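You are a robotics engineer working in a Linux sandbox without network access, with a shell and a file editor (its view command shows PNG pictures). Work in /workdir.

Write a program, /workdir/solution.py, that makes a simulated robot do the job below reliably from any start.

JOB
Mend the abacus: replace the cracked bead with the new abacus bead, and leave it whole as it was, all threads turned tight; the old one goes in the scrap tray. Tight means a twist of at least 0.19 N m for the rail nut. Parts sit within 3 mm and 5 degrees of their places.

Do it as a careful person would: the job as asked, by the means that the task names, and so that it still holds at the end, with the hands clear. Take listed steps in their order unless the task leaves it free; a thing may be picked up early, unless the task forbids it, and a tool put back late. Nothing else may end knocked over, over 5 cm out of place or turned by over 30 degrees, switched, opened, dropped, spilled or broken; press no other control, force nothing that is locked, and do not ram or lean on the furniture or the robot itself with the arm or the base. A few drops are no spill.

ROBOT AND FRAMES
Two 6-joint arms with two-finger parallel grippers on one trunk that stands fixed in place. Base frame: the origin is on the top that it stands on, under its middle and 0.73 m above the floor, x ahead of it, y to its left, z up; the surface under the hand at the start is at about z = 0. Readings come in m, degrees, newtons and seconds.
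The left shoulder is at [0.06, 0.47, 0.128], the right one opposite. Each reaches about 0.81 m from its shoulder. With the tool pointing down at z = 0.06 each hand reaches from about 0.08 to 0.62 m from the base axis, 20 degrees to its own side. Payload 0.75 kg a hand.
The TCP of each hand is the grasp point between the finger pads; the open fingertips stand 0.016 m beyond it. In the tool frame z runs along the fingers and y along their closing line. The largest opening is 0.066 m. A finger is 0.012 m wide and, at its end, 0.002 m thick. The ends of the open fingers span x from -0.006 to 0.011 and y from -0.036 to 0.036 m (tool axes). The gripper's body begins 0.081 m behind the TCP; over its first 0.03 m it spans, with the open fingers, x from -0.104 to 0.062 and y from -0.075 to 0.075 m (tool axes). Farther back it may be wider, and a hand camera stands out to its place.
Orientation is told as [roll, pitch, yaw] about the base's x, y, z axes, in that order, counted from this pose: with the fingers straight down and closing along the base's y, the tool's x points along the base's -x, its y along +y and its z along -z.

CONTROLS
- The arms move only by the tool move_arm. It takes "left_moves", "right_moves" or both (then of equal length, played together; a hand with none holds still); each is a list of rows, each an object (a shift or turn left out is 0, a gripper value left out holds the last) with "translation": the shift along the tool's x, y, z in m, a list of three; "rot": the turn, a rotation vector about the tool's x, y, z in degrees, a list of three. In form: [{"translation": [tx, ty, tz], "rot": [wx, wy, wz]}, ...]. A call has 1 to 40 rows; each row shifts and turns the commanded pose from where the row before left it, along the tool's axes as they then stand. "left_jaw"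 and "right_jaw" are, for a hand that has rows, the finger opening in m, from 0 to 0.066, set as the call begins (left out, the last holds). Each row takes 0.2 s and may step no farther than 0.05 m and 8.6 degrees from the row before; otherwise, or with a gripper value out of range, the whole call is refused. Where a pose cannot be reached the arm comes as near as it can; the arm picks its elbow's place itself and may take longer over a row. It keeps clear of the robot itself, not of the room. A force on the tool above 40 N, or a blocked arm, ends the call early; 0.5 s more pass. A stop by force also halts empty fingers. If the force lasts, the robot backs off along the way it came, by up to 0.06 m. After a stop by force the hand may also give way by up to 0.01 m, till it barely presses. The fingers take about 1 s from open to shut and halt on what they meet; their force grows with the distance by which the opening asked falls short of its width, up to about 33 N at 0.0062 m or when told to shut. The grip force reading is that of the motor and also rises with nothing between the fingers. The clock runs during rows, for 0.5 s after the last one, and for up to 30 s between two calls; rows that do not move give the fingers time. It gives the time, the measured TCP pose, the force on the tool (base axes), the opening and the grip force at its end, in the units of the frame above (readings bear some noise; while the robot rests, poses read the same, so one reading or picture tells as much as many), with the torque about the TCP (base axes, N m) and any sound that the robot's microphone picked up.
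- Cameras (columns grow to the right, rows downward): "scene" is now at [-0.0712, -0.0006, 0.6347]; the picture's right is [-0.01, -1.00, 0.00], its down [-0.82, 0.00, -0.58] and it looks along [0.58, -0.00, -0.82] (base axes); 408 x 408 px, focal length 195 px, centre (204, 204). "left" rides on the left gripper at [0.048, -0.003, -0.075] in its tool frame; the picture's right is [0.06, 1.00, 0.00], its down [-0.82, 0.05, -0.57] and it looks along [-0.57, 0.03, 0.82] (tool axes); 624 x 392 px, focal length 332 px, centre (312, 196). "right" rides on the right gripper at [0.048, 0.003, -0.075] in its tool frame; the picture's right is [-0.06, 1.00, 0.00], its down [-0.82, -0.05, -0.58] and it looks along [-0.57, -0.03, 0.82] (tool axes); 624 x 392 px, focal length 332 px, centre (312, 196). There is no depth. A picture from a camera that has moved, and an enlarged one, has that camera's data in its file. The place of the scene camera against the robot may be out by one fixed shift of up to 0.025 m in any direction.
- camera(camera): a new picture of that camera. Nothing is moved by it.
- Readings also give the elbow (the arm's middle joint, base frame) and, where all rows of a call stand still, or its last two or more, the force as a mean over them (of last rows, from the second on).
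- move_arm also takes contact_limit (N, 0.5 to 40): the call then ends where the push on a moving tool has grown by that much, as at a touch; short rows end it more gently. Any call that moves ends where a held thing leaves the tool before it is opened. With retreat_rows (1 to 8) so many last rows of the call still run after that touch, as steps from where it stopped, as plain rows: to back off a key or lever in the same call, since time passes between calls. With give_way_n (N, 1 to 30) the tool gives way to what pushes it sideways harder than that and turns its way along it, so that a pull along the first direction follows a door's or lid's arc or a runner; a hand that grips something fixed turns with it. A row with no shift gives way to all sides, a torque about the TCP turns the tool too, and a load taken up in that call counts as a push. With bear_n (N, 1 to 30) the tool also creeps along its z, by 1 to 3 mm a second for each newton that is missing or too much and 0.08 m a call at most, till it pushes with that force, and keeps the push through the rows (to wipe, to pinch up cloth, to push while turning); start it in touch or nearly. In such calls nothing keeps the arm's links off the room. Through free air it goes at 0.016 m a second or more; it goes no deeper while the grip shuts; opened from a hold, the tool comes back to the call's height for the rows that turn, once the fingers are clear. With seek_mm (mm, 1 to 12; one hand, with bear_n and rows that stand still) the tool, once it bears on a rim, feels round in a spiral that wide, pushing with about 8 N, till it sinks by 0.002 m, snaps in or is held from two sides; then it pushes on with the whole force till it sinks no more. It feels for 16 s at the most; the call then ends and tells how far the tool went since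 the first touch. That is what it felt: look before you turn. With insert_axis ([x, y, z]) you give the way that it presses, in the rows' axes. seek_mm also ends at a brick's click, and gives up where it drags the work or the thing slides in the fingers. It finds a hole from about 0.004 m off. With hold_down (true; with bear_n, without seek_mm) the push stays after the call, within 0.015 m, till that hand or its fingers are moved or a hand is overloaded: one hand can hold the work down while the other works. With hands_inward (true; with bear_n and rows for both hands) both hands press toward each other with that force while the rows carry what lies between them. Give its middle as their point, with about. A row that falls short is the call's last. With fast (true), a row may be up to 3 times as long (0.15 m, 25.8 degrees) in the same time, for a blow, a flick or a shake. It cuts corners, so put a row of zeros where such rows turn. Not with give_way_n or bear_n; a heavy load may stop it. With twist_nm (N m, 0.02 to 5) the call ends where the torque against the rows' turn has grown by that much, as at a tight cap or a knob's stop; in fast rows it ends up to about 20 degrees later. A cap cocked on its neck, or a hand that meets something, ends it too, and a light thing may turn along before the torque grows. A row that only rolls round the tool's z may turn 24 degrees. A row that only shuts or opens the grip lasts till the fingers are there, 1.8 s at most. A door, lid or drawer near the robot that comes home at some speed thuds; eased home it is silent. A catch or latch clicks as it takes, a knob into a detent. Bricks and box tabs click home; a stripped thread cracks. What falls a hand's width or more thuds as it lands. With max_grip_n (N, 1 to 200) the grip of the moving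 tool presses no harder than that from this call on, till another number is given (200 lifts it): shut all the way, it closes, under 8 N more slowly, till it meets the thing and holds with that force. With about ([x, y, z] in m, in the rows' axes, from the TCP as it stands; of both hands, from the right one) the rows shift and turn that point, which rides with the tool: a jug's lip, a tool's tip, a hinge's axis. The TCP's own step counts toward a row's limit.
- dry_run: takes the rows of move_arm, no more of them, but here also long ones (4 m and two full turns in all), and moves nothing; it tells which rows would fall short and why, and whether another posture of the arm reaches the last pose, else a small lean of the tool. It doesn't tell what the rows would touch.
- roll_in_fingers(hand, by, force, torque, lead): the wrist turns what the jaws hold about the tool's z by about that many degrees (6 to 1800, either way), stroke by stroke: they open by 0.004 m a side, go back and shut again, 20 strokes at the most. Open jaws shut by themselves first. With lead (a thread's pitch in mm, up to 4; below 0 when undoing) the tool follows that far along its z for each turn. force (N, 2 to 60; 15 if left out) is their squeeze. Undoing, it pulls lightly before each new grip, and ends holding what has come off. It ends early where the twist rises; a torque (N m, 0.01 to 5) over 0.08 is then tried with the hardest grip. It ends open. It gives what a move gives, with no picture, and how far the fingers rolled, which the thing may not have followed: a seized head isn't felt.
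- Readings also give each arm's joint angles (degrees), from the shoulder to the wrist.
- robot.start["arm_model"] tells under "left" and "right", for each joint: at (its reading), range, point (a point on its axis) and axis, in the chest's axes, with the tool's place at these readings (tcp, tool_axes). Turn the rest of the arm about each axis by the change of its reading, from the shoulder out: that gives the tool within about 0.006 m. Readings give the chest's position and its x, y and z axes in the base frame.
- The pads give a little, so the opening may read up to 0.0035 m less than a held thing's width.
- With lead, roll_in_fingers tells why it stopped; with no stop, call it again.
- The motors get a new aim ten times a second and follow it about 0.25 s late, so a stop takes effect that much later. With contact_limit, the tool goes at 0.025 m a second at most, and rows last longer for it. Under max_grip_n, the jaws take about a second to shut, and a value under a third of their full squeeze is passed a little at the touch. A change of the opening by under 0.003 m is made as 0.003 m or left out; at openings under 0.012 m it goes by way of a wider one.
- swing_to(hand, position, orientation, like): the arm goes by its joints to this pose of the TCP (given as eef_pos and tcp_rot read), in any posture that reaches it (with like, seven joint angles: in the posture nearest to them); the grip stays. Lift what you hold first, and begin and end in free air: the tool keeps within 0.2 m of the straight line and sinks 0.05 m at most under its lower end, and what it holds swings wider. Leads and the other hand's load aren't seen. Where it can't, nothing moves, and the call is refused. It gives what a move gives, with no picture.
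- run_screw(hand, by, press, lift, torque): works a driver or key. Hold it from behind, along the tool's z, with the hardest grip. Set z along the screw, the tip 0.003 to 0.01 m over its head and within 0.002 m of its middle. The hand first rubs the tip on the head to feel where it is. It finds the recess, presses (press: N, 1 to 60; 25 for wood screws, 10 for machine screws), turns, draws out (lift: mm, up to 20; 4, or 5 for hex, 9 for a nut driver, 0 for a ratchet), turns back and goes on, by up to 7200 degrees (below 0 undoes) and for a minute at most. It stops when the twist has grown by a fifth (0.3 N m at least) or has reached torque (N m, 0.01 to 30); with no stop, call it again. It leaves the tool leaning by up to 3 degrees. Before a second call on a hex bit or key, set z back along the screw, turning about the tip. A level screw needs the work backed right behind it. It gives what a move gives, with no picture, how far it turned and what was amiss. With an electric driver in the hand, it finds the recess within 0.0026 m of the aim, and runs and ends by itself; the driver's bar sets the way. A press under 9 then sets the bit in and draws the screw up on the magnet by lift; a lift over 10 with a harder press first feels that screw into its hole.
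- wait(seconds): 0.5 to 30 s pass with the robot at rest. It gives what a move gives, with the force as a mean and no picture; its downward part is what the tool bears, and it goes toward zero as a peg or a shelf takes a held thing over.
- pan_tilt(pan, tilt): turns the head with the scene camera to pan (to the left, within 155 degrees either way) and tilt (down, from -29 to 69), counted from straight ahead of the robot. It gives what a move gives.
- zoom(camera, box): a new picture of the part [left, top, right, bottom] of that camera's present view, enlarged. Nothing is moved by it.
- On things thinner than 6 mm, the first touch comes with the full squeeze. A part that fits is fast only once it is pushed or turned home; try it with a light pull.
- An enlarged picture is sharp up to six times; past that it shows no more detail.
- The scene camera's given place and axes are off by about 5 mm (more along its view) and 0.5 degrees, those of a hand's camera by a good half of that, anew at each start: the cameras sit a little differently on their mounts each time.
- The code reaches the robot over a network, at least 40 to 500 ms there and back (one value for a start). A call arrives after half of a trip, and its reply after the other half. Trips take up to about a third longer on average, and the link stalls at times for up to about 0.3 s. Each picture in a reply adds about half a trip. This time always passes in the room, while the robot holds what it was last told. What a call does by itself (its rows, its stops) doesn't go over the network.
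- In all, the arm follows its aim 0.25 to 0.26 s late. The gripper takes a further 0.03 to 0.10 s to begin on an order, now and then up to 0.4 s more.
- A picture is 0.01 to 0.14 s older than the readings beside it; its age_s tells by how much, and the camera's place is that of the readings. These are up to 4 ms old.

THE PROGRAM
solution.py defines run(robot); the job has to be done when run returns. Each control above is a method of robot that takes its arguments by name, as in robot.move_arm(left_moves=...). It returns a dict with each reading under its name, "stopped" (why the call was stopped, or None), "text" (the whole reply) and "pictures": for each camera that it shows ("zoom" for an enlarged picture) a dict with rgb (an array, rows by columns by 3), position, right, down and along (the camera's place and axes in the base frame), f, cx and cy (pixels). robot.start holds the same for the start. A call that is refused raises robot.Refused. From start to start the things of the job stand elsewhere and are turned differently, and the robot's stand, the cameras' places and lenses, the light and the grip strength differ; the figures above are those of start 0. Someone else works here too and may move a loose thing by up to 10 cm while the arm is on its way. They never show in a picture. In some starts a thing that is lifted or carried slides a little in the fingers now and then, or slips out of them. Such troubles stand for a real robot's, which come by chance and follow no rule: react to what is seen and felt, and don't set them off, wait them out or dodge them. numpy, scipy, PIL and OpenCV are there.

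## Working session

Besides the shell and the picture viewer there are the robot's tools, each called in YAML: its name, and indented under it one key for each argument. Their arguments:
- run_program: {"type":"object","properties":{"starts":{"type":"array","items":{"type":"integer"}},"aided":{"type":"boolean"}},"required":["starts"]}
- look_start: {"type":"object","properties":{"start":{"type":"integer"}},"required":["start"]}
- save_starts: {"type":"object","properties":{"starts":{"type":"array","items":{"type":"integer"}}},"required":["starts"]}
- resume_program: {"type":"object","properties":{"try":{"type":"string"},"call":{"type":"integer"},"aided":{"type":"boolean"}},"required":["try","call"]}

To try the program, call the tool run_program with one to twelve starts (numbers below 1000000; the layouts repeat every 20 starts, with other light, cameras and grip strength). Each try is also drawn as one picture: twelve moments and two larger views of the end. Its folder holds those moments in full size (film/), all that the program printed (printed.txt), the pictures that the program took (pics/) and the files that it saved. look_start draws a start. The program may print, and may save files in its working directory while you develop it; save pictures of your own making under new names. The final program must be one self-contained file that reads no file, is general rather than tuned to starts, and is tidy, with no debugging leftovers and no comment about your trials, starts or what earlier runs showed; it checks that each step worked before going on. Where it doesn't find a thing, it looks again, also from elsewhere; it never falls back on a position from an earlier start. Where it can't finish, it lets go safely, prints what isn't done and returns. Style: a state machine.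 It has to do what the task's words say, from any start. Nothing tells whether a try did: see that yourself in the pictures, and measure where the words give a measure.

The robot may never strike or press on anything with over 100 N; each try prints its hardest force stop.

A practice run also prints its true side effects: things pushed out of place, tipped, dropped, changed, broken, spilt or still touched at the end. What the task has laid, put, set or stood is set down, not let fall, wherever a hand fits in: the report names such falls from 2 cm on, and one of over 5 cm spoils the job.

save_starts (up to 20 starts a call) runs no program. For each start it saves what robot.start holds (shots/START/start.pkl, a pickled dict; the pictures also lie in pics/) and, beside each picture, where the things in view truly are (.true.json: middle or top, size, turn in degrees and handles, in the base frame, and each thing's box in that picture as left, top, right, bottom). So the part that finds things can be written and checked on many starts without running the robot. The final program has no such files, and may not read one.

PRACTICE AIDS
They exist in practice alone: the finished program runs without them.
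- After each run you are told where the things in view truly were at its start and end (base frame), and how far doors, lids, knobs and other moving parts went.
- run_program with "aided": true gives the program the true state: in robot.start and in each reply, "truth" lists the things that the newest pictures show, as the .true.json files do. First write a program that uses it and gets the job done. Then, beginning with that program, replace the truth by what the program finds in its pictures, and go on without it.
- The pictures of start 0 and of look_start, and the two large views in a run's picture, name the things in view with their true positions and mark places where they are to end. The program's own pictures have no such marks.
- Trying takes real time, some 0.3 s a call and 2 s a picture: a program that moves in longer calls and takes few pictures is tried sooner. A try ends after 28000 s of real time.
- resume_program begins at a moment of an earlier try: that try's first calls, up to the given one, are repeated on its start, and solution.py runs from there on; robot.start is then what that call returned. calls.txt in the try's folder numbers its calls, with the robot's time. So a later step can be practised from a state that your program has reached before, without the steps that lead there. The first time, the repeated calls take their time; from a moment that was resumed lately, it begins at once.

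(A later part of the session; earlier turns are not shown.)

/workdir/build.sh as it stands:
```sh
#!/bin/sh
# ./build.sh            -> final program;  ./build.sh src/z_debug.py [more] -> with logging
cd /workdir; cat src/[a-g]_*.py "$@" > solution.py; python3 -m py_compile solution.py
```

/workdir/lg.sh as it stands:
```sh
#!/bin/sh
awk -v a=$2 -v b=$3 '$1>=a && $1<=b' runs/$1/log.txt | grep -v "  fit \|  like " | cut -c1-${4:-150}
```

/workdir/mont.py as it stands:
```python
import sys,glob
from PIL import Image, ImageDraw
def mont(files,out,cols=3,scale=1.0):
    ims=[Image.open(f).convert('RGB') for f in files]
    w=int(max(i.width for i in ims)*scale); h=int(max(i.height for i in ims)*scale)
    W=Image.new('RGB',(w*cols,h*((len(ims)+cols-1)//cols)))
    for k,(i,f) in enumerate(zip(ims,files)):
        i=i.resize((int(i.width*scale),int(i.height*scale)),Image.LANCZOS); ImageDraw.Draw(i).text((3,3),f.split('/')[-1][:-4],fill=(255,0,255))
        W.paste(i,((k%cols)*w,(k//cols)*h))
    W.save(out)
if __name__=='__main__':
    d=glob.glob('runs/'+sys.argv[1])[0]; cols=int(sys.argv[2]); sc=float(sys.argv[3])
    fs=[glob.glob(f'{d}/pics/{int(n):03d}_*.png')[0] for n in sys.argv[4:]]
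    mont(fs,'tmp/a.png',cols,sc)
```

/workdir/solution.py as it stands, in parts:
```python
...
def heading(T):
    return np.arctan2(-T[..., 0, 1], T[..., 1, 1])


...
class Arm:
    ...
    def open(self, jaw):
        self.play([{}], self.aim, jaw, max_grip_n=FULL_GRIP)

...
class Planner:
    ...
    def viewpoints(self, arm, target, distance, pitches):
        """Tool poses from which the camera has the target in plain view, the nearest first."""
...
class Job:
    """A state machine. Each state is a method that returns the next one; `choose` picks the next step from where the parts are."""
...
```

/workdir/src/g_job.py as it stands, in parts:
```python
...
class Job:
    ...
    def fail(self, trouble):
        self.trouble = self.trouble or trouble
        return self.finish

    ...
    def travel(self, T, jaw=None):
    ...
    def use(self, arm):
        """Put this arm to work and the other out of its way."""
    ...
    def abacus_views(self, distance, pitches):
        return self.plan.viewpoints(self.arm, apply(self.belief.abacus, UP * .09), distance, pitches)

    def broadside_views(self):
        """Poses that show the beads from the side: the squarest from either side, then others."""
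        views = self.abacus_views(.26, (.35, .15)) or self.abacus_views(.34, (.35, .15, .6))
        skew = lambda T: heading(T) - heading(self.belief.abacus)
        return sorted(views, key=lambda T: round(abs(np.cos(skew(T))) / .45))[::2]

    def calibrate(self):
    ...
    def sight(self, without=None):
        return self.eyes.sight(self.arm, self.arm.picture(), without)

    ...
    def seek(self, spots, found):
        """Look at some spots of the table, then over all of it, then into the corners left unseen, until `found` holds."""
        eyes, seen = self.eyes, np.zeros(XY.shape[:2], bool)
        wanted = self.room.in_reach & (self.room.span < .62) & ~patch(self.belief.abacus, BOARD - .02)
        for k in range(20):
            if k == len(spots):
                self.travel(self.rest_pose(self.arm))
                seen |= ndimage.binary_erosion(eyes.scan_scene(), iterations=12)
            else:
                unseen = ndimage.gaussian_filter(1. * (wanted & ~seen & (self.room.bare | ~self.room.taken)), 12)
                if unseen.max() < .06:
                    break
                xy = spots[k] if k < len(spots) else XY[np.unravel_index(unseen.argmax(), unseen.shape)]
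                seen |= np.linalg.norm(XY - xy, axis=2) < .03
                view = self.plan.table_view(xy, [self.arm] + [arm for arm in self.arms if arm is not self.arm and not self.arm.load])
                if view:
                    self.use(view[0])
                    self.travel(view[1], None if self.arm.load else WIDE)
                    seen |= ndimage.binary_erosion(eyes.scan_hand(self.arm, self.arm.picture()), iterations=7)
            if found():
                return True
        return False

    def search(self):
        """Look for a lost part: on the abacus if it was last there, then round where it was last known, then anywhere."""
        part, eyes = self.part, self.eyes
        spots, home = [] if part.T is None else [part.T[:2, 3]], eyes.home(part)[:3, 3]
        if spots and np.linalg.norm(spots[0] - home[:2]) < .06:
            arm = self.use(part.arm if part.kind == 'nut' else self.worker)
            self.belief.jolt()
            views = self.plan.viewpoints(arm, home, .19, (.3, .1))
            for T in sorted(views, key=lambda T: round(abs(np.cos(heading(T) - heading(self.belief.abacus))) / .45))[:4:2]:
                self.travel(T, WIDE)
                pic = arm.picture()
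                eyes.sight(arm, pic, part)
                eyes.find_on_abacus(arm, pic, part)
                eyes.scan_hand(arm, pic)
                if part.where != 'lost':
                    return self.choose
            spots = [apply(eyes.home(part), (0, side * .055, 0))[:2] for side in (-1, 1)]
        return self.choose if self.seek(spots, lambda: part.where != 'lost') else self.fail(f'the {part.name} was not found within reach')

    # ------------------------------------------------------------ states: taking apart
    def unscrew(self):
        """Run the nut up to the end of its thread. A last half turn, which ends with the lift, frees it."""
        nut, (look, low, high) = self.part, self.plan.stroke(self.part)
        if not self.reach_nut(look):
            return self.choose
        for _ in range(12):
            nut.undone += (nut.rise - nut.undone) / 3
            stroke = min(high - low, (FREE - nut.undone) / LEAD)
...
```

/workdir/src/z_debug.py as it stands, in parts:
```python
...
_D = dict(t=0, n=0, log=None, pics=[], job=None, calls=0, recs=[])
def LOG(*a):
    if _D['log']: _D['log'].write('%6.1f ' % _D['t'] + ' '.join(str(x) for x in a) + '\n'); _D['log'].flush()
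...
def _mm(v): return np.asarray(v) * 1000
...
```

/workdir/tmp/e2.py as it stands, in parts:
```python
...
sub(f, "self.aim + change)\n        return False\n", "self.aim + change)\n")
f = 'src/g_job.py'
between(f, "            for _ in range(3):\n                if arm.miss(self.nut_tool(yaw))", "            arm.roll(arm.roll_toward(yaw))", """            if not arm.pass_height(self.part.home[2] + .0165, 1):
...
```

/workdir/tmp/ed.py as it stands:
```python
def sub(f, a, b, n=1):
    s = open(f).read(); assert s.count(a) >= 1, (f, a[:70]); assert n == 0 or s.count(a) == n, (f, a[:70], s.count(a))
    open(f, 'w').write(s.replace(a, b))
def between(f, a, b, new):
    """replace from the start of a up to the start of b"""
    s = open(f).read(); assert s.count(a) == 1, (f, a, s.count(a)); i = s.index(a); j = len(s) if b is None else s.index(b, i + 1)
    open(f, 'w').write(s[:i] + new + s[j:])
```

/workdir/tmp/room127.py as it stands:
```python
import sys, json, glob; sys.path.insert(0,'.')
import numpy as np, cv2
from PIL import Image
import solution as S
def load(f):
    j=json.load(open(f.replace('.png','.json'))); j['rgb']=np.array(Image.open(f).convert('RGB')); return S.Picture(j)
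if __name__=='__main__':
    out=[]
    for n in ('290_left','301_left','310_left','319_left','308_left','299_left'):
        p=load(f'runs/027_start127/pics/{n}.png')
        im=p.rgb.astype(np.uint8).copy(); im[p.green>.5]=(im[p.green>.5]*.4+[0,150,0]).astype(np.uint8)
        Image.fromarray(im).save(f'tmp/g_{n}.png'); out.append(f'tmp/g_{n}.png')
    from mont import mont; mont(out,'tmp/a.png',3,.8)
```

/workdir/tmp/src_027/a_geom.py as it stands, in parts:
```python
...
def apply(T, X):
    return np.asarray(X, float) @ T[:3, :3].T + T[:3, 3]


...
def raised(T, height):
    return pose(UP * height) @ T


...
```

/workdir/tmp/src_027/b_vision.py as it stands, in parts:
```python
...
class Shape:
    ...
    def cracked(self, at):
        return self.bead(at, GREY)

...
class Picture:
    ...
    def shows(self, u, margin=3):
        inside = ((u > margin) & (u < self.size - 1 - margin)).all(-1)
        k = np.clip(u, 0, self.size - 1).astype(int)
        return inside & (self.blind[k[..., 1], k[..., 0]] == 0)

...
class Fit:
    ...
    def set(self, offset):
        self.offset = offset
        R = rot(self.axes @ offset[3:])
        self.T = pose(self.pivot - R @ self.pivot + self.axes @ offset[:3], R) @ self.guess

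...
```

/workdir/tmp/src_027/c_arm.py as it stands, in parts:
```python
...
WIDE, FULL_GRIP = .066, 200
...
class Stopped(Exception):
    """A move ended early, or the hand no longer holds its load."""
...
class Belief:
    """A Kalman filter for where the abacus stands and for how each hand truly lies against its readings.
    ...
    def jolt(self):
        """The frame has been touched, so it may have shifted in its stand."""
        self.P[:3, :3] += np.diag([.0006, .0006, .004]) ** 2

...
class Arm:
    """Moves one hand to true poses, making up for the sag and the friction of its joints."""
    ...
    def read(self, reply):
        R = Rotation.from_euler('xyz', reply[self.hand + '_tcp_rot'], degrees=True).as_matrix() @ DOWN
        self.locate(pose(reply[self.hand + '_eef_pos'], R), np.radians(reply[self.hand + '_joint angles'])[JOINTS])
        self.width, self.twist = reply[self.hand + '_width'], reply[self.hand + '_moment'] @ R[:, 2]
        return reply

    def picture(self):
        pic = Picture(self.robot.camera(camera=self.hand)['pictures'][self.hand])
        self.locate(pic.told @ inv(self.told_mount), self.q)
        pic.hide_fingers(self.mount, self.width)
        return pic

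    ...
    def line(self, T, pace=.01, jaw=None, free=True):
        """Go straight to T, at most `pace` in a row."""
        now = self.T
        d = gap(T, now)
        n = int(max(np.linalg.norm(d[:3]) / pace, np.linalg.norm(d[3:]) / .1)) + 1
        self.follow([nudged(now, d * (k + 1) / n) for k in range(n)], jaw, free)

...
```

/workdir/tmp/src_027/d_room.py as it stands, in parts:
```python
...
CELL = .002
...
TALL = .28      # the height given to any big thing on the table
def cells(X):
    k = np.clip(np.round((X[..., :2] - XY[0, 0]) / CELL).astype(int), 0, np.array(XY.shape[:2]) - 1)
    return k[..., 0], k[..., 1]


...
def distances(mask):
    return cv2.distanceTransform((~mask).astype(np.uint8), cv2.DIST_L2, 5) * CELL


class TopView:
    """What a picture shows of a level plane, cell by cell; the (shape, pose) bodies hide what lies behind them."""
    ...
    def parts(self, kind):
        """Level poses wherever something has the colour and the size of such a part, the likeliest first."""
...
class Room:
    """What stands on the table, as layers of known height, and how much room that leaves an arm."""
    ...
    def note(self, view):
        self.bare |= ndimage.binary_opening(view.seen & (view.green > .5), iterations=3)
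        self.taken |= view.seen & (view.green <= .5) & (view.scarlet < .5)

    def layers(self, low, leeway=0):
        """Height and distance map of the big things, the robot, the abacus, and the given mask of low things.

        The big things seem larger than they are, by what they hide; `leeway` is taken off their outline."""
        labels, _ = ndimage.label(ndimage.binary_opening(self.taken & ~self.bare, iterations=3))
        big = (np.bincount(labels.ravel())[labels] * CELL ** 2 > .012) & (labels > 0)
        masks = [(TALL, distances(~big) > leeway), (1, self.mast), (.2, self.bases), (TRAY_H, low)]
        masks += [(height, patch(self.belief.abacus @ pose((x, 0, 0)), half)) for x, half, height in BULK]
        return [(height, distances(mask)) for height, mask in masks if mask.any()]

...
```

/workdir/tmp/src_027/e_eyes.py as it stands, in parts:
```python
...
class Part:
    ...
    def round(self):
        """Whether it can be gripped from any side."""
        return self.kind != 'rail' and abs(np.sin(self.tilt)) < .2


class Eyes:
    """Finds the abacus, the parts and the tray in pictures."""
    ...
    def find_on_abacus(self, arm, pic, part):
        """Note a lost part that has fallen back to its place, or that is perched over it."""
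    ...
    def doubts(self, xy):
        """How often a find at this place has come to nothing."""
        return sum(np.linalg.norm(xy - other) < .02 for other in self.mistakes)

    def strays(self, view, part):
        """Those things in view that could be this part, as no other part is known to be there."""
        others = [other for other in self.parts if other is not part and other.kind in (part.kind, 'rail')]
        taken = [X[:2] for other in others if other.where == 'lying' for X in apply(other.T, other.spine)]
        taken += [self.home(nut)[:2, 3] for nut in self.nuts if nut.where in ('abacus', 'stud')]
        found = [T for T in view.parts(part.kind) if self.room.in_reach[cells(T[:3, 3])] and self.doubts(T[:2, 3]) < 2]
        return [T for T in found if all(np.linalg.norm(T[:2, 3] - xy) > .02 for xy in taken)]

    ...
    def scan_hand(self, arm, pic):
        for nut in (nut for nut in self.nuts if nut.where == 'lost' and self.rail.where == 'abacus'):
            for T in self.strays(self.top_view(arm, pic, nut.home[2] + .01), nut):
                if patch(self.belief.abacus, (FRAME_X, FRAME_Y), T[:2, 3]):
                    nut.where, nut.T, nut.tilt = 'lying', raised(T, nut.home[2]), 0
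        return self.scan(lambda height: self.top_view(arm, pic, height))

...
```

```bash
cd /workdir; cat > tmp/views.py <<'E'
import sys,pickle; sys.path.insert(0,'.')
from solution import *
class R:
    class Refused(Exception): pass
    def __init__(s, n): s.start = pickle.load(open(f'shots/{n}/start.pkl','rb'))
for n, c in [(0,(.338,.1)),(3,(.188,.15)),(4,(.288,0)),(12,(.238,.05)),(14,(.188,.1)),(5,(.338,.15))]:
    job = Job(R(n)); job.belief.x[:3] = *c, -np.pi/2
    eyes, plan, arm = job.eyes, job.plan, job.arms[0]
    for name,part in [('t1',eyes.beads[0,1]),('t2',eyes.beads[0,2]),('t3',eyes.beads[0,3]),('rail',eyes.rail),('near',eyes.nuts[0]),('far',eyes.nuts[1])]:
        home=eyes.home(part)[:3,3]; o=[]
        for d in (.19,.23,.27,.31):
            v=plan.viewpoints(arm,home,d,(.3,.1)); sk=[round(abs(np.cos(heading(T)-heading(job.belief.abacus)))/.45) for T in v]
            o.append('%.2f:%d/%d/%d'%(d,sk.count(0),sk.count(1),sk.count(2)))
        print(n,name,*o)
E
python3 tmp/views.py; sed -n 62,139p src/e_eyes.py
```

```text
0 t1 0.19:2/0/0 0.23:3/9/2 0.27:2/10/16 0.31:1/6/14
0 t2 0.19:1/0/0 0.23:2/11/14 0.27:2/9/15 0.31:1/5/13
0 t3 0.19:1/0/2 0.23:2/11/17 0.27:2/8/14 0.31:1/5/12
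0 rail 0.19:3/11/18 0.23:2/8/15 0.27:2/6/12 0.31:0/4/10
0 near 0.19:3/13/23 0.23:3/11/20 0.27:2/8/16 0.31:2/7/9
0 far 0.19:1/2/7 0.23:0/2/5 0.27:0/2/5 0.31:0/1/4
3 t1 0.19:1/0/0 0.23:2/6/1 0.27:2/8/13 0.31:2/6/11
3 t2 0.19:1/0/0 0.23:2/8/10 0.27:2/7/13 0.31:1/6/11
3 t3 0.19:1/0/1 0.23:2/8/14 0.27:2/6/13 0.31:1/4/11
3 rail 0.19:2/9/15 0.23:2/7/14 0.27:1/5/13 0.31:0/2/11
3 near 0.19:3/11/18 0.23:3/9/17 0.27:1/6/15 0.31:0/0/13
3 far 0.19:2/6/12 0.23:0/4/11 0.27:0/1/10 0.31:0/0/8
4 t1 0.19:0/0/0 0.23:1/3/1 0.27:1/2/13 0.31:0/2/11
4 t2 0.19:0/0/0 0.23:1/3/10 0.27:0/2/13 0.31:0/2/11
4 t3 0.19:0/0/1 0.23:1/3/13 0.27:0/2/11 0.31:0/1/10
4 rail 0.19:1/4/13 0.23:0/2/11 0.27:0/0/10 0.31:0/0/5
4 near 0.19:3/14/19 0.23:1/8/15 0.27:1/4/13 0.31:0/2/10
4 far 0.19:0/0/0 0.23:0/0/2 0.27:0/0/2 0.31:0/0/1
12 t1 0.19:1/0/0 0.23:2/5/1 0.27:0/5/13 0.31:0/2/13
12 t2 0.19:1/0/0 0.23:1/7/11 0.27:0/4/13 0.31:0/2/13
12 t3 0.19:1/0/0 0.23:1/6/15 0.27:0/3/13 0.31:0/0/13
12 rail 0.19:2/10/17 0.23:0/5/13 0.27:0/1/13 0.31:0/0/11
12 near 0.19:3/12/20 0.23:2/10/17 0.27:1/7/15 0.31:0/1/12
12 far 0.19:0/0/5 0.23:0/0/5 0.27:0/0/4 0.31:0/0/3
14 t1 0.19:1/0/0 0.23:2/6/1 0.27:2/7/11 0.31:1/5/11
14 t2 0.19:1/0/0 0.23:2/8/8 0.27:2/6/11 0.31:1/4/11
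14 t3 0.19:2/0/1 0.23:2/7/11 0.27:2/6/11 0.31:0/3/11
14 rail 0.19:2/8/14 0.23:2/6/11 0.27:0/4/11 0.31:0/1/11
14 near 0.19:3/12/17 0.23:2/8/15 0.27:1/5/14 0.31:0/0/13
14 far 0.19:0/4/10 0.23:0/1/10 0.27:0/0/9 0.31:0/0/6
5 t1 0.19:2/0/0 0.23:4/10/2 0.27:3/11/20 0.31:2/9/17
5 t2 0.19:2/0/0 0.23:3/13/15 0.27:2/11/18 0.31:2/8/15
5 t3 0.19:2/0/2 0.23:3/13/20 0.27:2/10/17 0.31:2/8/14
5 rail 0.19:3/13/21 0.23:2/11/18 0.27:2/8/14 0.31:2/5/11
5 near 0.19:4/12/24 0.23:3/11/22 0.27:2/8/17 0.31:2/8/10
5 far 0.19:2/6/13 0.23:2/5/11 0.27:1/3/10 0.31:0/2/5
        self.robot, self.belief, self.room = robot, belief, room
        self.nuts = [Part('nut', name + ' rail nut', (end * STUD_X, 0, RAIL_Z + RAIL_H)) for name, end in (('near', -1), ('far', 1))]
        self.rail = Part('rail', 'rail', (0, 0, RAIL_Z))
        self.beads = {(rod, tier): Part('bead', 'bead', (rod * ROD_GAP, 0, BEAM_Z + tier * BEAD_H)) for rod in RODS for tier in TIERS}
        self.parts = [*self.nuts, self.rail, *self.beads.values()]
        self.tray, self.abacus_in_scene, self.mistakes = None, None, []
        self.stand, self.bulk = Shape().stand(), Shape()
        for x, (length, width), height in BULK:
            self.bulk.box((x - length - .004, -width - .004, 0), (x + length + .004, width + .004, height), PLAIN)

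    def those(self, where):
        return [part for part in self.parts if part.where == where]

    def home(self, part, height=None, yaw=None):
        """The part's pose at its place, or over it with its underside at the given height."""
        abacus = self.belief.abacus
        return level(apply(abacus, part.home), heading(abacus) if yaw is None else yaw, part.home[2] + part.rise if height is None else height)

    def frame(self, without=None):
        return Shape().frame([part for part in self.those('abacus') if part is not without])

    def loose_bodies(self, arm, without=None):
        """The load and any loose nut, in the camera's axes."""
        bodies = [(part, inv(arm.eye) @ self.home(part)) for part in self.those('stud')] + [(arm.load, inv(arm.mount) @ arm.hold)]
        return [(part.shape, T) for part, T in bodies if part and part is not without]

    # the scene camera
    def scene(self, middle=None, radius=None):
        """A picture of the scene camera, or of a part of its view."""
        pic = Picture(self.robot.camera(camera='scene')['pictures']['scene'])
        return pic if middle is None else self.enlarged(pic, middle, radius)

    def enlarged(self, pic, middle, radius):
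        X = apply(inv(pic.told), middle)
        half = min(pic.f * radius / X[2], pic.size.min() / 2)
        u = np.clip(pic.pixels(X), half, pic.size - half)
        return Picture(self.robot.zoom(camera='scene', box=np.r_[u - half, u + half].round().tolist())['pictures']['zoom'], pic.table)

    def scene_eye(self, pic):
        return pose(self.belief.abacus[:3, 3] - self.abacus_in_scene) @ pic.told

    def find_abacus(self):
        """Its pose as the scene camera has it, or None."""
        whole = self.scene()
        view = TopView(whole, whole.told, [], .05)
        timber = view.seen & (view.red > .25) & (view.blue < -.12) & (XY[..., 0] > .05)
        labels, count = ndimage.label(ndimage.binary_closing(timber, iterations=5))
        blobs = sorted((XY[labels == k + 1] for k in range(count)), key=lambda blob: abs(np.log(len(blob) * CELL ** 2 / .025)))
        shape = self.frame().stand()
        for blob in (blob for blob in blobs[:3] if len(blob) > 500):
            middle, (x, y) = blob.mean(0), np.linalg.eigh(np.cov(blob.T))[1][:, 1]
            pic = self.enlarged(whole, (*middle, .07), .19)
            for turn in (0, .4, -.4, .8, -.8, 1.2, -1.2, 1.6):
                guess = inv(pic.told) @ level(middle, np.arctan2(y, x) + turn)
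                fit = Fit(pic, shape, guess, [.025, .025, .015, .008, .008, .15]).search((20, 10, 5, 2.5)).refine()
                if fit.share > .7 and fit.count > 150:
                    self.abacus_in_scene = (pic.told @ fit.T)[:3, 3]
                    return pic.told @ fit.T
        return None

    # the abacus in a hand's camera
    def fit_frame(self, arm, pic, spread, without=None):
        guess, pivot = inv(arm.eye) @ self.belief.abacus, apply(inv(self.belief.abacus), arm.T[:3, 3])
        others = [(self.stand, guess)] + self.loose_bodies(arm) + ([(without.shape, inv(arm.eye) @ self.home(without))] if without else [])
        shape = self.frame(without)
        fit = Fit(pic, shape, guess, spread, others, pivot).refine()
        if fit.share < .7:
            fit = max(fit, Fit(pic, shape, guess, 1.5 * spread, others, pivot).search((5, 2.5)).refine(), key=lambda f: f.share)
        return fit if fit.share > .5 and fit.count > 30 else None

    def sight(self, arm, pic, without=None):
        """Learn from the picture how the hand lies against the frame; True if that was seen."""
        belief, floor = self.belief, np.repeat([.0012, .005], 3)
        H = belief.against_abacus(arm)
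        if (belief.doubt(H) > np.repeat([.003, .015], 3)).any():
            fit = Fit(pic, self.frame().stand(), inv(arm.eye) @ belief.abacus, 1.5 * belief.doubt(H) + floor, self.loose_bodies(arm),
                      apply(inv(belief.abacus), arm.T[:3, 3])).search((20, 10, 5, 2.5)).refine()
            if fit.share < .6 or fit.count < 100:
```

```bash
cd /workdir; python3 - <<'E'
import sys; sys.path.insert(0,'tmp')
from ed import *
sub('src/d_room.py','''    def layers(self, low, leeway=0):''','''    def big(self):
        """The cells that big things cover."""
        labels, _ = ndimage.label(ndimage.binary_opening(self.taken & ~self.bare, iterations=3))
        return (np.bincount(labels.ravel())[labels] * CELL ** 2 > .012) & (labels > 0)

    def layers(self, low, leeway=0):''')
sub('src/d_room.py','''        labels, _ = ndimage.label(ndimage.binary_opening(self.taken & ~self.bare, iterations=3))
        big = (np.bincount(labels.ravel())[labels] * CELL ** 2 > .012) & (labels > 0)
        masks = [(TALL, distances(~big) > leeway),''','''        masks = [(TALL, distances(~self.big()) > leeway),''')
sub('src/e_eyes.py','''        found = [T for T in view.parts(part.kind) if self.room.in_reach[cells(T[:3, 3])] and self.doubts(T[:2, 3]) < 2]
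''','''        wanted = self.room.in_reach
        if part.kind == 'cracked':      # its dull colour is also that of paper and print
            wanted = wanted & (distances(self.room.big()) > .012)
        found = [T for T in view.parts(part.kind) if wanted[cells(T[:3, 3])] and self.doubts(T[:2, 3]) < 2]
''')
between('src/g_job.py','    def search(self):','    # ------------------------------------------------------------ states: taking apart','''    def finds_at_home(self):
        """Look closely at the lost part's place on the abacus, and at the table round it; True if it shows."""
        part, eyes = self.part, self.eyes
        arm, home = self.use(part.arm if part.kind == 'nut' else self.worker), eyes.home(part)[:3, 3]
        self.belief.jolt()
        views = [T for distance in (.19, .23, .27) for T in self.plan.viewpoints(arm, home, distance, (.3, .1))]
        for T in sorted(views, key=self.skew)[:6:2]:
            self.travel(T, WIDE)
            pic = arm.picture()
            eyes.sight(arm, pic, part)
            eyes.find_on_abacus(arm, pic, part)
            eyes.scan_hand(arm, pic)
            if part.where != 'lost':
                return True
        return False

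    def search(self):
        """Look for a lost part: on the abacus if it was last there, then round where it was last known, then anywhere."""
        part, home = self.part, self.eyes.home(self.part)
        spots = [] if part.T is None else [part.T[:2, 3]]
        if spots and np.linalg.norm(spots[0] - home[:2, 3]) < .06:
            if self.finds_at_home():
                return self.choose
            spots = [apply(home, (0, side * .055, 0))[:2] for side in (-1, 1)]
        if self.seek(spots, lambda: part.where != 'lost') or part.T is not None and self.finds_at_home():
            return self.choose
        return self.fail(f'the {part.name} was not found within reach')

''')
sub('src/g_job.py','''    def broadside_views(self):
        """Poses that show the beads from the side: the squarest from either side, then others."""
        views = self.abacus_views(.26, (.35, .15)) or self.abacus_views(.34, (.35, .15, .6))
        skew = lambda T: heading(T) - heading(self.belief.abacus)
        return sorted(views, key=lambda T: round(abs(np.cos(skew(T))) / .45))[::2]
''','''    def skew(self, T):
        """How the camera looks at the abacus from this pose: 0 from the side, 1 aslant, 2 from an end."""
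        return round(abs(np.cos(heading(T) - heading(self.belief.abacus))) / .45)

    def broadside_views(self):
        """Poses that show the beads from the side: the squarest from either side, then others."""
        return sorted(self.abacus_views(.26, (.35, .15)) or self.abacus_views(.34, (.35, .15, .6)), key=self.skew)[::2]
''')
E
./build.sh; cat > tmp/f127.py <<'E'
import sys; sys.path.insert(0,'tmp')
from room127 import *
b=S.Belief(); b.x[:3]=.338,.1,-np.pi/2
room=S.Room(b,[np.array([.06,.47,.128]),np.array([.06,-.47,.128])]); eyes=S.Eyes(None,b,room)
for f in sorted(glob.glob('runs/027_start127/pics/*.png')):
    n=int(f.split('/')[-1][:3])
    if not (10<n<16 or 280<n<320): continue
    if 'left' in f: continue
    p=load(f); bodies=[(eyes.bulk,b.abacus)]
    room.note(S.TopView(p,p.told,bodies,0)); d=S.distances(room.big())
    fs=[T[:3,3] for T in S.TopView(p,p.told,bodies,.009).parts('cracked') if room.in_reach[S.cells(T[:3,3])]]
    print(n,[((x[:2]*1000).round().tolist(), round(float(d[S.cells(x)]),3)) for x in fs])
E
python3 tmp/f127.py
```

```text
11 []
12 [([462.0, 526.0], 0.0)]
13 []
14 [([609.0, 348.0], 0.0), ([460.0, 525.0], 0.0), ([456.0, 307.0], 0.0)]
15 []
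285 [([462.0, 526.0], 0.0), ([224.0, 64.0], 0.272)]
286 [([220.0, 101.0], 0.268)]
287 [([610.0, 350.0], 0.0), ([219.0, 104.0], 0.268), ([461.0, 525.0], 0.0), ([228.0, 71.0], 0.276), ([455.0, 307.0], 0.0)]
288 []
294 [([224.0, 88.0], 0.272), ([462.0, 526.0], 0.0), ([223.0, 64.0], 0.272)]
295 [([218.0, 98.0], 0.267), ([229.0, 70.0], 0.278)]
296 [([610.0, 350.0], 0.0), ([461.0, 525.0], 0.0)]
297 []
303 [([222.0, 100.0], 0.27), ([463.0, 527.0], 0.0), ([224.0, 62.0], 0.272)]
304 [([228.0, 62.0], 0.276)]
305 [([610.0, 350.0], 0.0), ([461.0, 525.0], 0.0), ([454.0, 307.0], 0.0)]
306 []
312 [([223.0, 64.0], 0.272), ([468.0, 525.0], 0.0), ([225.0, 85.0], 0.274)]
313 [([229.0, 68.0], 0.278), ([219.0, 100.0], 0.268)]
314 [([467.0, 523.0], 0.0), ([614.0, 349.0], 0.0)]
315 []
```

```bash
cd /workdir; python3 - <<'E'
import sys; sys.path.insert(0,'tmp')
from ed import *
sub('src/g_job.py','''        part, eyes = self.part, self.eyes
        arm, home = self.use(part.arm if''','''        part, eyes = self.part, self.eyes
        if part is self.assembly[0] and self.cracked.where == 'abacus':
            return False
        arm, home = self.use(part.arm if''')
sub('src/g_job.py',"or part.T is not None and self.finds_at_home():","or self.finds_at_home():")
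E
cat > src/x_rod.py <<'E'


# ================= development only: beads let fall on their rods
_line, _done, _rng = Arm.line, set(), np.random.default_rng(5)
def _slip(self, T, pace=.01, jaw=None, free=True):
    job = _D['job']; part = self.load
    if part and part.kind in ('bead', 'cracked') and not free and abs(T[2, 3] - self.T[2, 3]) > .02 and np.hypot(*(job.eyes.home(part) - self.T)[:2, 3]) < .012:
        key = id(part), T[2, 3] > self.T[2, 3]
        if key not in _done:
            _done.add(key); job.stops -= 1
            lo, hi = part.home[2] + .008, part.entry - .012
            _line(self, raised(self.T, _rng.uniform(lo, hi) - (self.T @ self.hold)[2, 3]), pace, None, False)
            LOG('DROP', part.name, _mm((self.T @ self.hold)[:3, 3]).round())
            self.load = None; self.open(part.width + .012); self.load = part
            raise Stopped('dropped')
    return _line(self, T, pace, jaw, free)
Arm.line = _slip
def _no_screw(self):
    self.part.where = 'abacus'; self.arm.line(raised(self.arm.T, .03))
    return self.choose
Job.screw_on = _no_screw
E
./build.sh src/z_debug.py src/x_rod.py
```

```text
(no output)
```

run_program:
  starts: [127,124,134]
  aided: true

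```text
start 127: the program ran to its end; ended at 911 s after 505 calls; force stops 0; side effects: none; picture: runs/030_start127/film.png
truly, at the start (base frame, m): abacus bead middle [0.338, 0.168, 0.033], turned -90.0 degrees; abacus bead middle [0.338, 0.134, 0.033], turned -90.0 degrees; abacus bead middle [0.338, 0.1, 0.033], turned -90.0 degrees; abacus bead middle [0.338, 0.066, 0.033], turned -90.0 degrees; abacus bead middle [0.338, 0.032, 0.033], turned -90.0 degrees; abacus beam middle [0.338, 0.1, 0.059], turned -90.0 degrees; abacus bead middle [0.338, 0.168, 0.074], turned -90.0 degrees; abacus bead middle [0.338, 0.168, 0.091], turned -90.0 degrees; abacus bead middle [0.338, 0.168, 0.108], turned -90.0 degrees; abacus bead middle [0.338, 0.168, 0.125], turned -90.0 degrees; abacus bead middle [0.338, 0.134, 0.074], turned -90.0 degrees; abacus bead middle [0.338, 0.134, 0.091], turned -90.0 degrees; abacus bead middle [0.338, 0.134, 0.108], turned -90.0 degrees; abacus bead middle [0.338, 0.134, 0.125], turned -90.0 degrees; abacus bead middle [0.338, 0.1, 0.074], turned -90.0 degrees; abacus bead middle [0.434, -0.113, 0.009], turned -146.0 degrees
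truly, at the end (base frame, m): abacus bead middle [0.337, 0.168, 0.033], turned -89.0 degrees; abacus bead middle [0.337, 0.134, 0.033], turned -90.0 degrees; abacus bead middle [0.338, 0.1, 0.033], turned -90.0 degrees; abacus bead middle [0.338, 0.066, 0.033], turned -90.0 degrees; abacus bead middle [0.338, 0.032, 0.033], turned -90.0 degrees; abacus beam middle [0.338, 0.1, 0.059], turned -90.0 degrees; abacus bead middle [0.338, 0.167, 0.074], turned -90.0 degrees; abacus bead middle [0.338, 0.167, 0.091], turned -90.0 degrees; abacus bead middle [0.338, 0.167, 0.108], turned -90.0 degrees; abacus bead middle [0.338, 0.167, 0.125], turned -90.0 degrees; abacus bead middle [0.338, 0.134, 0.074], turned -90.0 degrees; abacus bead middle [0.338, 0.134, 0.091], turned -90.0 degrees; abacus bead middle [0.338, 0.134, 0.108], turned -90.0 degrees; abacus bead middle [0.338, 0.134, 0.125], turned -90.0 degrees; abacus bead middle [0.337, 0.1, 0.074], turned -90.0 degrees; abacus bead middle [0.337, 0.1, 0.091], turned -112.0 degrees
Interrupted in lift_nut (far rail nut): stopped in row 1 (left hand): the held thing left the tool
Interrupted in take_off (bead): dropped
Interrupted in take_off (bead): dropped
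Interrupted in take_off (cracked bead): dropped
Interrupted in put_on (new bead): dropped
Interrupted in put_on (bead): dropped
Interrupted in put_on (bead): dropped
The abacus is mended, its nuts held against 0.00 and 0.00 N m, and the cracked bead is in the scrap tray.
t 911 stops 1

start 124: the program ran to its end; ended at 758 s after 509 calls; force stops 0; side effects: none; picture: runs/030_start124/film.png
truly, at the start (base frame, m): abacus bead middle [0.288, 0.068, 0.033], turned -90.0 degrees; abacus bead middle [0.288, 0.034, 0.033], turned -90.0 degrees; abacus bead middle [0.288, 0.0, 0.033], turned -90.0 degrees; abacus bead middle [0.288, -0.034, 0.033], turned -90.0 degrees; abacus bead middle [0.288, -0.068, 0.033], turned -90.0 degrees; abacus beam middle [0.288, 0.0, 0.059], turned -90.0 degrees; abacus bead middle [0.288, 0.068, 0.074], turned -90.0 degrees; abacus bead middle [0.288, 0.068, 0.091], turned -90.0 degrees; abacus bead middle [0.288, 0.068, 0.108], turned -90.0 degrees; abacus bead middle [0.288, 0.068, 0.125], turned -90.0 degrees; abacus bead middle [0.288, 0.034, 0.074], turned -90.0 degrees; abacus bead middle [0.288, 0.034, 0.091], turned -90.0 degrees; abacus bead middle [0.288, 0.034, 0.108], turned -90.0 degrees; abacus bead middle [0.288, 0.034, 0.125], turned -90.0 degrees; abacus bead middle [0.288, 0.0, 0.074], turned -90.0 degrees; abacus bead middle [0.13, -0.023, 0.009], turned -77.0 degrees
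truly, at the end (base frame, m): abacus bead middle [0.287, 0.068, 0.033], turned -90.0 degrees; abacus bead middle [0.288, 0.034, 0.033], turned -90.0 degrees; abacus bead middle [0.288, 0.0, 0.033], turned -90.0 degrees; abacus bead middle [0.288, -0.034, 0.033], turned -90.0 degrees; abacus bead middle [0.288, -0.068, 0.033], turned -90.0 degrees; abacus beam middle [0.288, 0.0, 0.059], turned -90.0 degrees; abacus bead middle [0.288, 0.068, 0.074], turned -90.0 degrees; abacus bead middle [0.288, 0.068, 0.091], turned -90.0 degrees; abacus bead middle [0.288, 0.068, 0.108], turned -90.0 degrees; abacus bead middle [0.288, 0.068, 0.125], turned -90.0 degrees; abacus bead middle [0.288, 0.034, 0.074], turned -90.0 degrees; abacus bead middle [0.288, 0.034, 0.091], turned -90.0 degrees; abacus bead middle [0.288, 0.034, 0.108], turned -90.0 degrees; abacus bead middle [0.288, 0.034, 0.125], turned -90.0 degrees; abacus bead middle [0.288, 0.0, 0.074], turned -90.0 degrees; abacus bead middle [0.287, 0.0, 0.091], turned -2.0 degrees
Interrupted in take_off (bead): dropped
Interrupted in take_off (bead): dropped
Interrupted in take_off (cracked bead): dropped
Interrupted in put_on (new bead): dropped
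Interrupted in put_on (bead): dropped
Interrupted in put_on (bead): dropped
The abacus is mended, its nuts held against 0.00 and 0.00 N m, and the cracked bead is in the scrap tray.
t 758 stops 0

start 134: the program ran to its end; ended at 792 s after 454 calls; force stops 0; side effects: none; picture: runs/030_start134/film.png
truly, at the start (base frame, m): abacus beam middle [0.188, 0.1, 0.059], turned -90.0 degrees; abacus bead middle [0.188, 0.134, 0.125], turned -90.0 degrees; abacus bead middle [0.1, -0.097, 0.009], turned 170.0 degrees; abacus bead middle [0.188, 0.1, 0.125], turned -90.0 degrees; abacus bead middle [0.188, 0.066, 0.125], turned -90.0 degrees; abacus rail middle [0.188, 0.1, 0.156], turned -90.0 degrees; rail nut middle [0.188, 0.196, 0.17], turned -90.0 degrees; rail nut middle [0.188, 0.004, 0.17], turned -90.0 degrees; soroban scrap top [0.333, -0.089, 0.004], turned -105.0 degrees; scrap tray middle [0.333, -0.089, 0.013], turned -105.0 degrees; abacus frame middle [0.188, 0.1, 0.091], turned -90.0 degrees; leaflet middle [0.482, 0.408, 0.133], turned -80.0 degrees
truly, at the end (base frame, m): abacus bead middle [0.188, 0.168, 0.033], turned -90.0 degrees; abacus bead middle [0.188, 0.134, 0.033], turned -90.0 degrees; abacus bead middle [0.188, 0.099, 0.033], turned -90.0 degrees; abacus bead middle [0.188, 0.066, 0.033], turned -90.0 degrees; abacus bead middle [0.188, 0.032, 0.033], turned -90.0 degrees; abacus beam middle [0.188, 0.1, 0.059], turned -90.0 degrees; abacus bead middle [0.188, 0.168, 0.074], turned -90.0 degrees; abacus bead middle [0.188, 0.168, 0.091], turned -90.0 degrees; abacus bead middle [0.188, 0.168, 0.108], turned -90.0 degrees; abacus bead middle [0.188, 0.168, 0.125], turned -90.0 degrees; abacus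 bead middle [0.188, 0.134, 0.074], turned -90.0 degrees; abacus bead middle [0.188, 0.134, 0.091], turned -90.0 degrees; abacus bead middle [0.188, 0.134, 0.108], turned -90.0 degrees; abacus bead middle [0.188, 0.134, 0.125], turned -90.0 degrees; abacus bead middle [0.188, 0.1, 0.074], turned -90.0 degrees; abacus bead middle [0.188, 0.099, 0.091], turned 74.0 degrees
Interrupted in take_off (bead): dropped
Interrupted in take_off (bead): dropped
Interrupted in take_off (cracked bead): dropped
Interrupted in put_on (new bead): dropped
Interrupted in put_on (bead): dropped
Interrupted in put_on (bead): dropped
The abacus is mended, its nuts held against 0.00 and 0.00 N m, and the cracked bead is in the scrap tray.
t 792 stops 0
```

```bash
cd /workdir; for r in runs/030_*; do echo $r; awk '/DROP/{f=1} f{print} /on_abacus abacus|on_abacus lying|PICK_UP/{f=0}' $r/log.txt | grep "DROP\|fit\|like\|on_abacus\|scan" | grep -v "n[2-9][0-9]\|n1[0-9][0-9]" | awk '{if($2=="DROP")printf "\n%s %s: ",$3,$4; else if($2=="fit") printf "%s/%s ",$5,$6; else if($2=="like") printf "L%s ",$3; else if($2=="on_abacus") printf "[%s] ",$3; else printf "scan "}'; echo; done; ./lg.sh 030_start127 225 330 130 | grep -A32 LIFT_NUT | head -48
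```

```text
runs/030_start124

bead [286.: 0.86/31 L1.00 [abacus] 
bead [285.: 0.92/44 L1.00 [abacus] 
cracked bead: 1.00/49 L0.96 [abacus] 
new bead: 0.85/28 L1.00 [abacus] 
bead [285.: 0.86/30 L1.00 [abacus] 
bead [287.: 0.85/29 L1.00 [abacus] 
runs/030_start127

bead [338.: 0.80/28 L1.00 [abacus] 
bead [337.: 0.77/33 L1.00 [abacus] 
cracked bead: 0.97/33 L0.96 [abacus] 
new bead: 0.82/27 L1.00 [abacus] 
bead [338.: 0.87/26 L1.00 [abacus] 
bead [338.: 0.85/29 L1.00 [abacus] 
runs/030_start134

bead [185.: 0.89/31 L1.00 [abacus] 
bead [186.: 0.85/40 L1.00 [abacus] 
cracked bead: 0.87/41 L0.98 [abacus] 
new bead: 0.91/29 L1.00 [abacus] 
bead [189.: 0.80/28 L1.00 [abacus] 
bead [190.: 0.89/31 L1.00 [abacus] 
 308.3 LIFT_NUT far rail nut left
 311.5     line [337.   5. 195.] miss [ 0.73  0.11 -3.26] [0.41 0.08 0.18]
 311.5     gauge True [ 1.58 -4.15 11.54] [-0.41  5.79  0.02]
 311.5     on_frame (array([ 96.72,  -1.  , 169.62]), array([169.62, 169.62])) belief [ 98.48  -1.93 169.21]
 313.9    STOP stopped in row 1 (left hand): the held thing left the tool; the commanded pose is now the measured one w 0.0
 313.9 RECOVER far rail nut left
 320.8     line [337.   4. 229.] miss [ -0.13   0.38 -13.21] [1.29 0.84 0.01]
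 321.9     set_aim [-0.   -0.02  0.05  0.    0.02  0.  ]
 321.9 SEARCH far rail nut left
 323.8    travel left [292.  11. 255.] yaw -0 lean 17 top 255 miss [1.86 1.47 3.8 ]
 323.8     sight True [337.99 101.2 ] 269.93
 323.8     on_abacus stud [339.17   4.95 166.91]
 323.8     scan v044 tray [ 296.74 -156.39] [('near rail nut', array([276.32, 320.16])), ('new bead', array([ 434.07, -112.97]))]
 323.8 UNSCREW far rail nut left
```

```bash
cd /workdir; ./lg.sh 030_start127 288 312 150; grep -h -B1 "on_frame" runs/026_*/log.txt runs/030_*/log.txt runs/023_*/log.txt | grep -c gauge; for f in runs/02[356]_*/log.txt runs/030_*/log.txt; do awk -v n=$f '/LIFT_NUT/{f=1} f&&/gauge/{print n, $0; f=0}' $f; done | sed 's/[][]/ /g' | awk '{z=$7; if (z>3.5||z<-3.5) print}' | cut -c1-140; python3 - <<'E'
from mont import mont
import glob,re
l=open('/workdir/runs/030_start127/log.txt').read()
print(re.findall(r'311.5 +fit (v\d+)',l))
E
```

```text
 289.7     roll -275 z 182.7 J6 157 tw 0.02
 290.7     line [337.   5. 181.] miss [ 0.19  0.41 -1.11] [ 0.18  0.13 -0.5 ]
 292.4     settle lag1 0.0s [0.75 0.37 0.87] -> [0.75 0.37 0.87] [0.18 0.73 0.03]
 295.8     roll 276 z 180.6 J6 -118 tw -0.06
 295.8     sight True [338.81 100.6 ] 270.03
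 295.8     stud True [ 0.74 -0.53  4.99]
 301.2     settle lag1 5.4s [ 1.5  -1.21  4.98] -> [ 1.54 -0.54  1.22] [ 0.1   0.53 -0.57]
 303.1     shut (9,) w 0.0234 z 183.6
 305.2     roll -122 z 186.9 J6 4 tw 0.04
 306.4     line [337.   5. 184.] miss [ 0.21 -0.32 -0.39] [ 0.08  0.06 -0.2 ]
 308.3     shut () w 0.0228 z 184.3
 308.3 LIFT_NUT far rail nut left
 311.5     line [337.   5. 195.] miss [ 0.73  0.11 -3.26] [0.41 0.08 0.18]
 311.5     gauge True [ 1.58 -4.15 11.54] [-0.41  5.79  0.02]
 311.5     on_frame (array([ 96.72,  -1.  , 169.62]), array([169.62, 169.62])) belief [ 98.48  -1.93 169.21]
36
runs/025_start102/log.txt  584.5     gauge True  -2.    0.15  4.24   -0.46  3.95 -0.   
runs/025_start119/log.txt  285.2     gauge True  -1.6   0.3  -3.73    0.05  3.54 -0.   
runs/026_start100/log.txt  698.8     gauge True  -2.68 -0.1  -4.85    1.48  5.03 -0.03 
runs/026_start101/log.txt  262.5     gauge True  -0.56  0.08  5.95    0.46  8.43 -0.03 
runs/026_start102/log.txt  553.0     gauge True  -0.09  0.02 -5.85    0.45  3.24 -0.   
runs/026_start107/log.txt  267.1     gauge True  -1.46  0.05 -4.42   -0.71  4.32 -0.   
runs/026_start107/log.txt  677.3     gauge True  -1.42  0.19  4.37   -0.01  6.18 -0.01 
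runs/026_start110/log.txt  624.4     gauge True  -1.08  0.04 -4.38    0.35  5.18 -0.01 
runs/026_start116/log.txt  279.2     gauge True  -2.18  0.26 -3.52   0.02 3.22 0.01 
runs/026_start116/log.txt  625.4     gauge True  -3.7  -0.03 -4.32    0.36  3.75 -0.01 
runs/026_start117/log.txt  539.1     gauge True  0.4  0.22 5.46   -0.55  2.93  0.02 
runs/026_start122/log.txt  349.5     gauge True  -1.26 -0.04 -4.54   -0.47  3.51 -0.   
runs/030_start127/log.txt  311.5     gauge True   1.58 -4.15 11.54   -0.41  5.79  0.02 
runs/030_start127/log.txt  346.6     gauge True  -1.3   0.2  -3.67    0.35  3.15 -0.01 
['v043', 'v043', 'v043']
```

```bash
cd /workdir; python3 - <<'E'
from mont import mont
mont([f'runs/030_start127/v0{n}.jpg' for n in (42,43,44)]+['runs/027_start126/pics/186_left.png'],'tmp/a.png',2,1.2)
E
```

```text
(no output)
```

View /workdir/tmp/a.png

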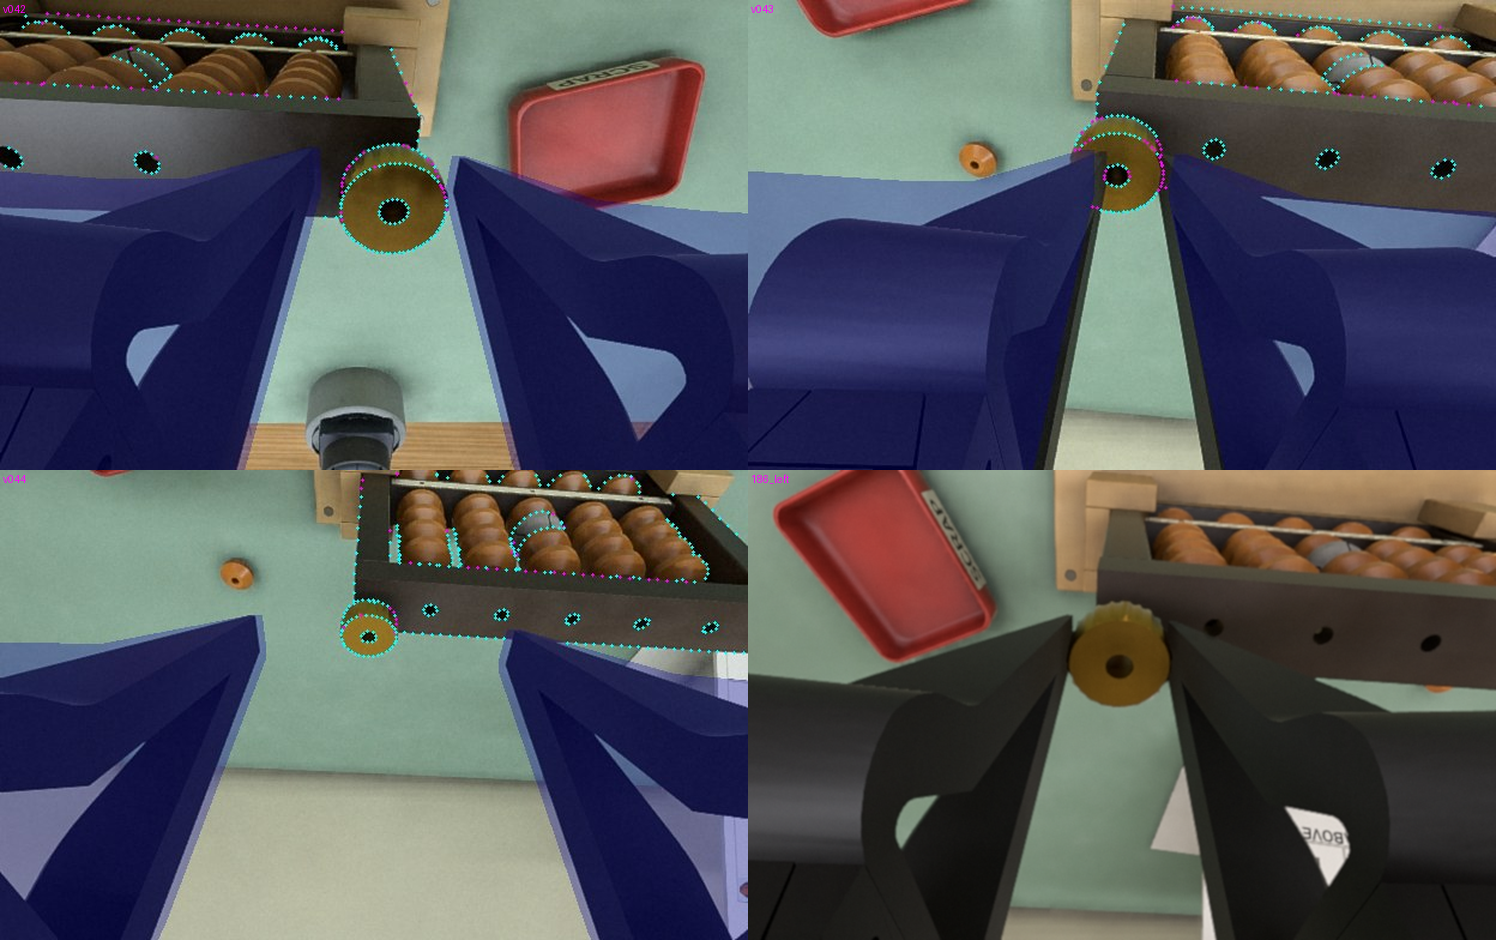

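```bash
cd /workdir; mkdir -p tmp/src_031; cp src/[a-g]_*.py tmp/src_031/; ./build.sh; python3 -m pyflakes solution.py 2>/dev/null; grep -c "" solution.py; tail -5 solution.py
```

```text
2033
            print(f'The abacus is mended, its nuts held against {twists} N m, and the cracked bead is in the scrap tray.')


def run(robot):
    Job(robot).run()
```

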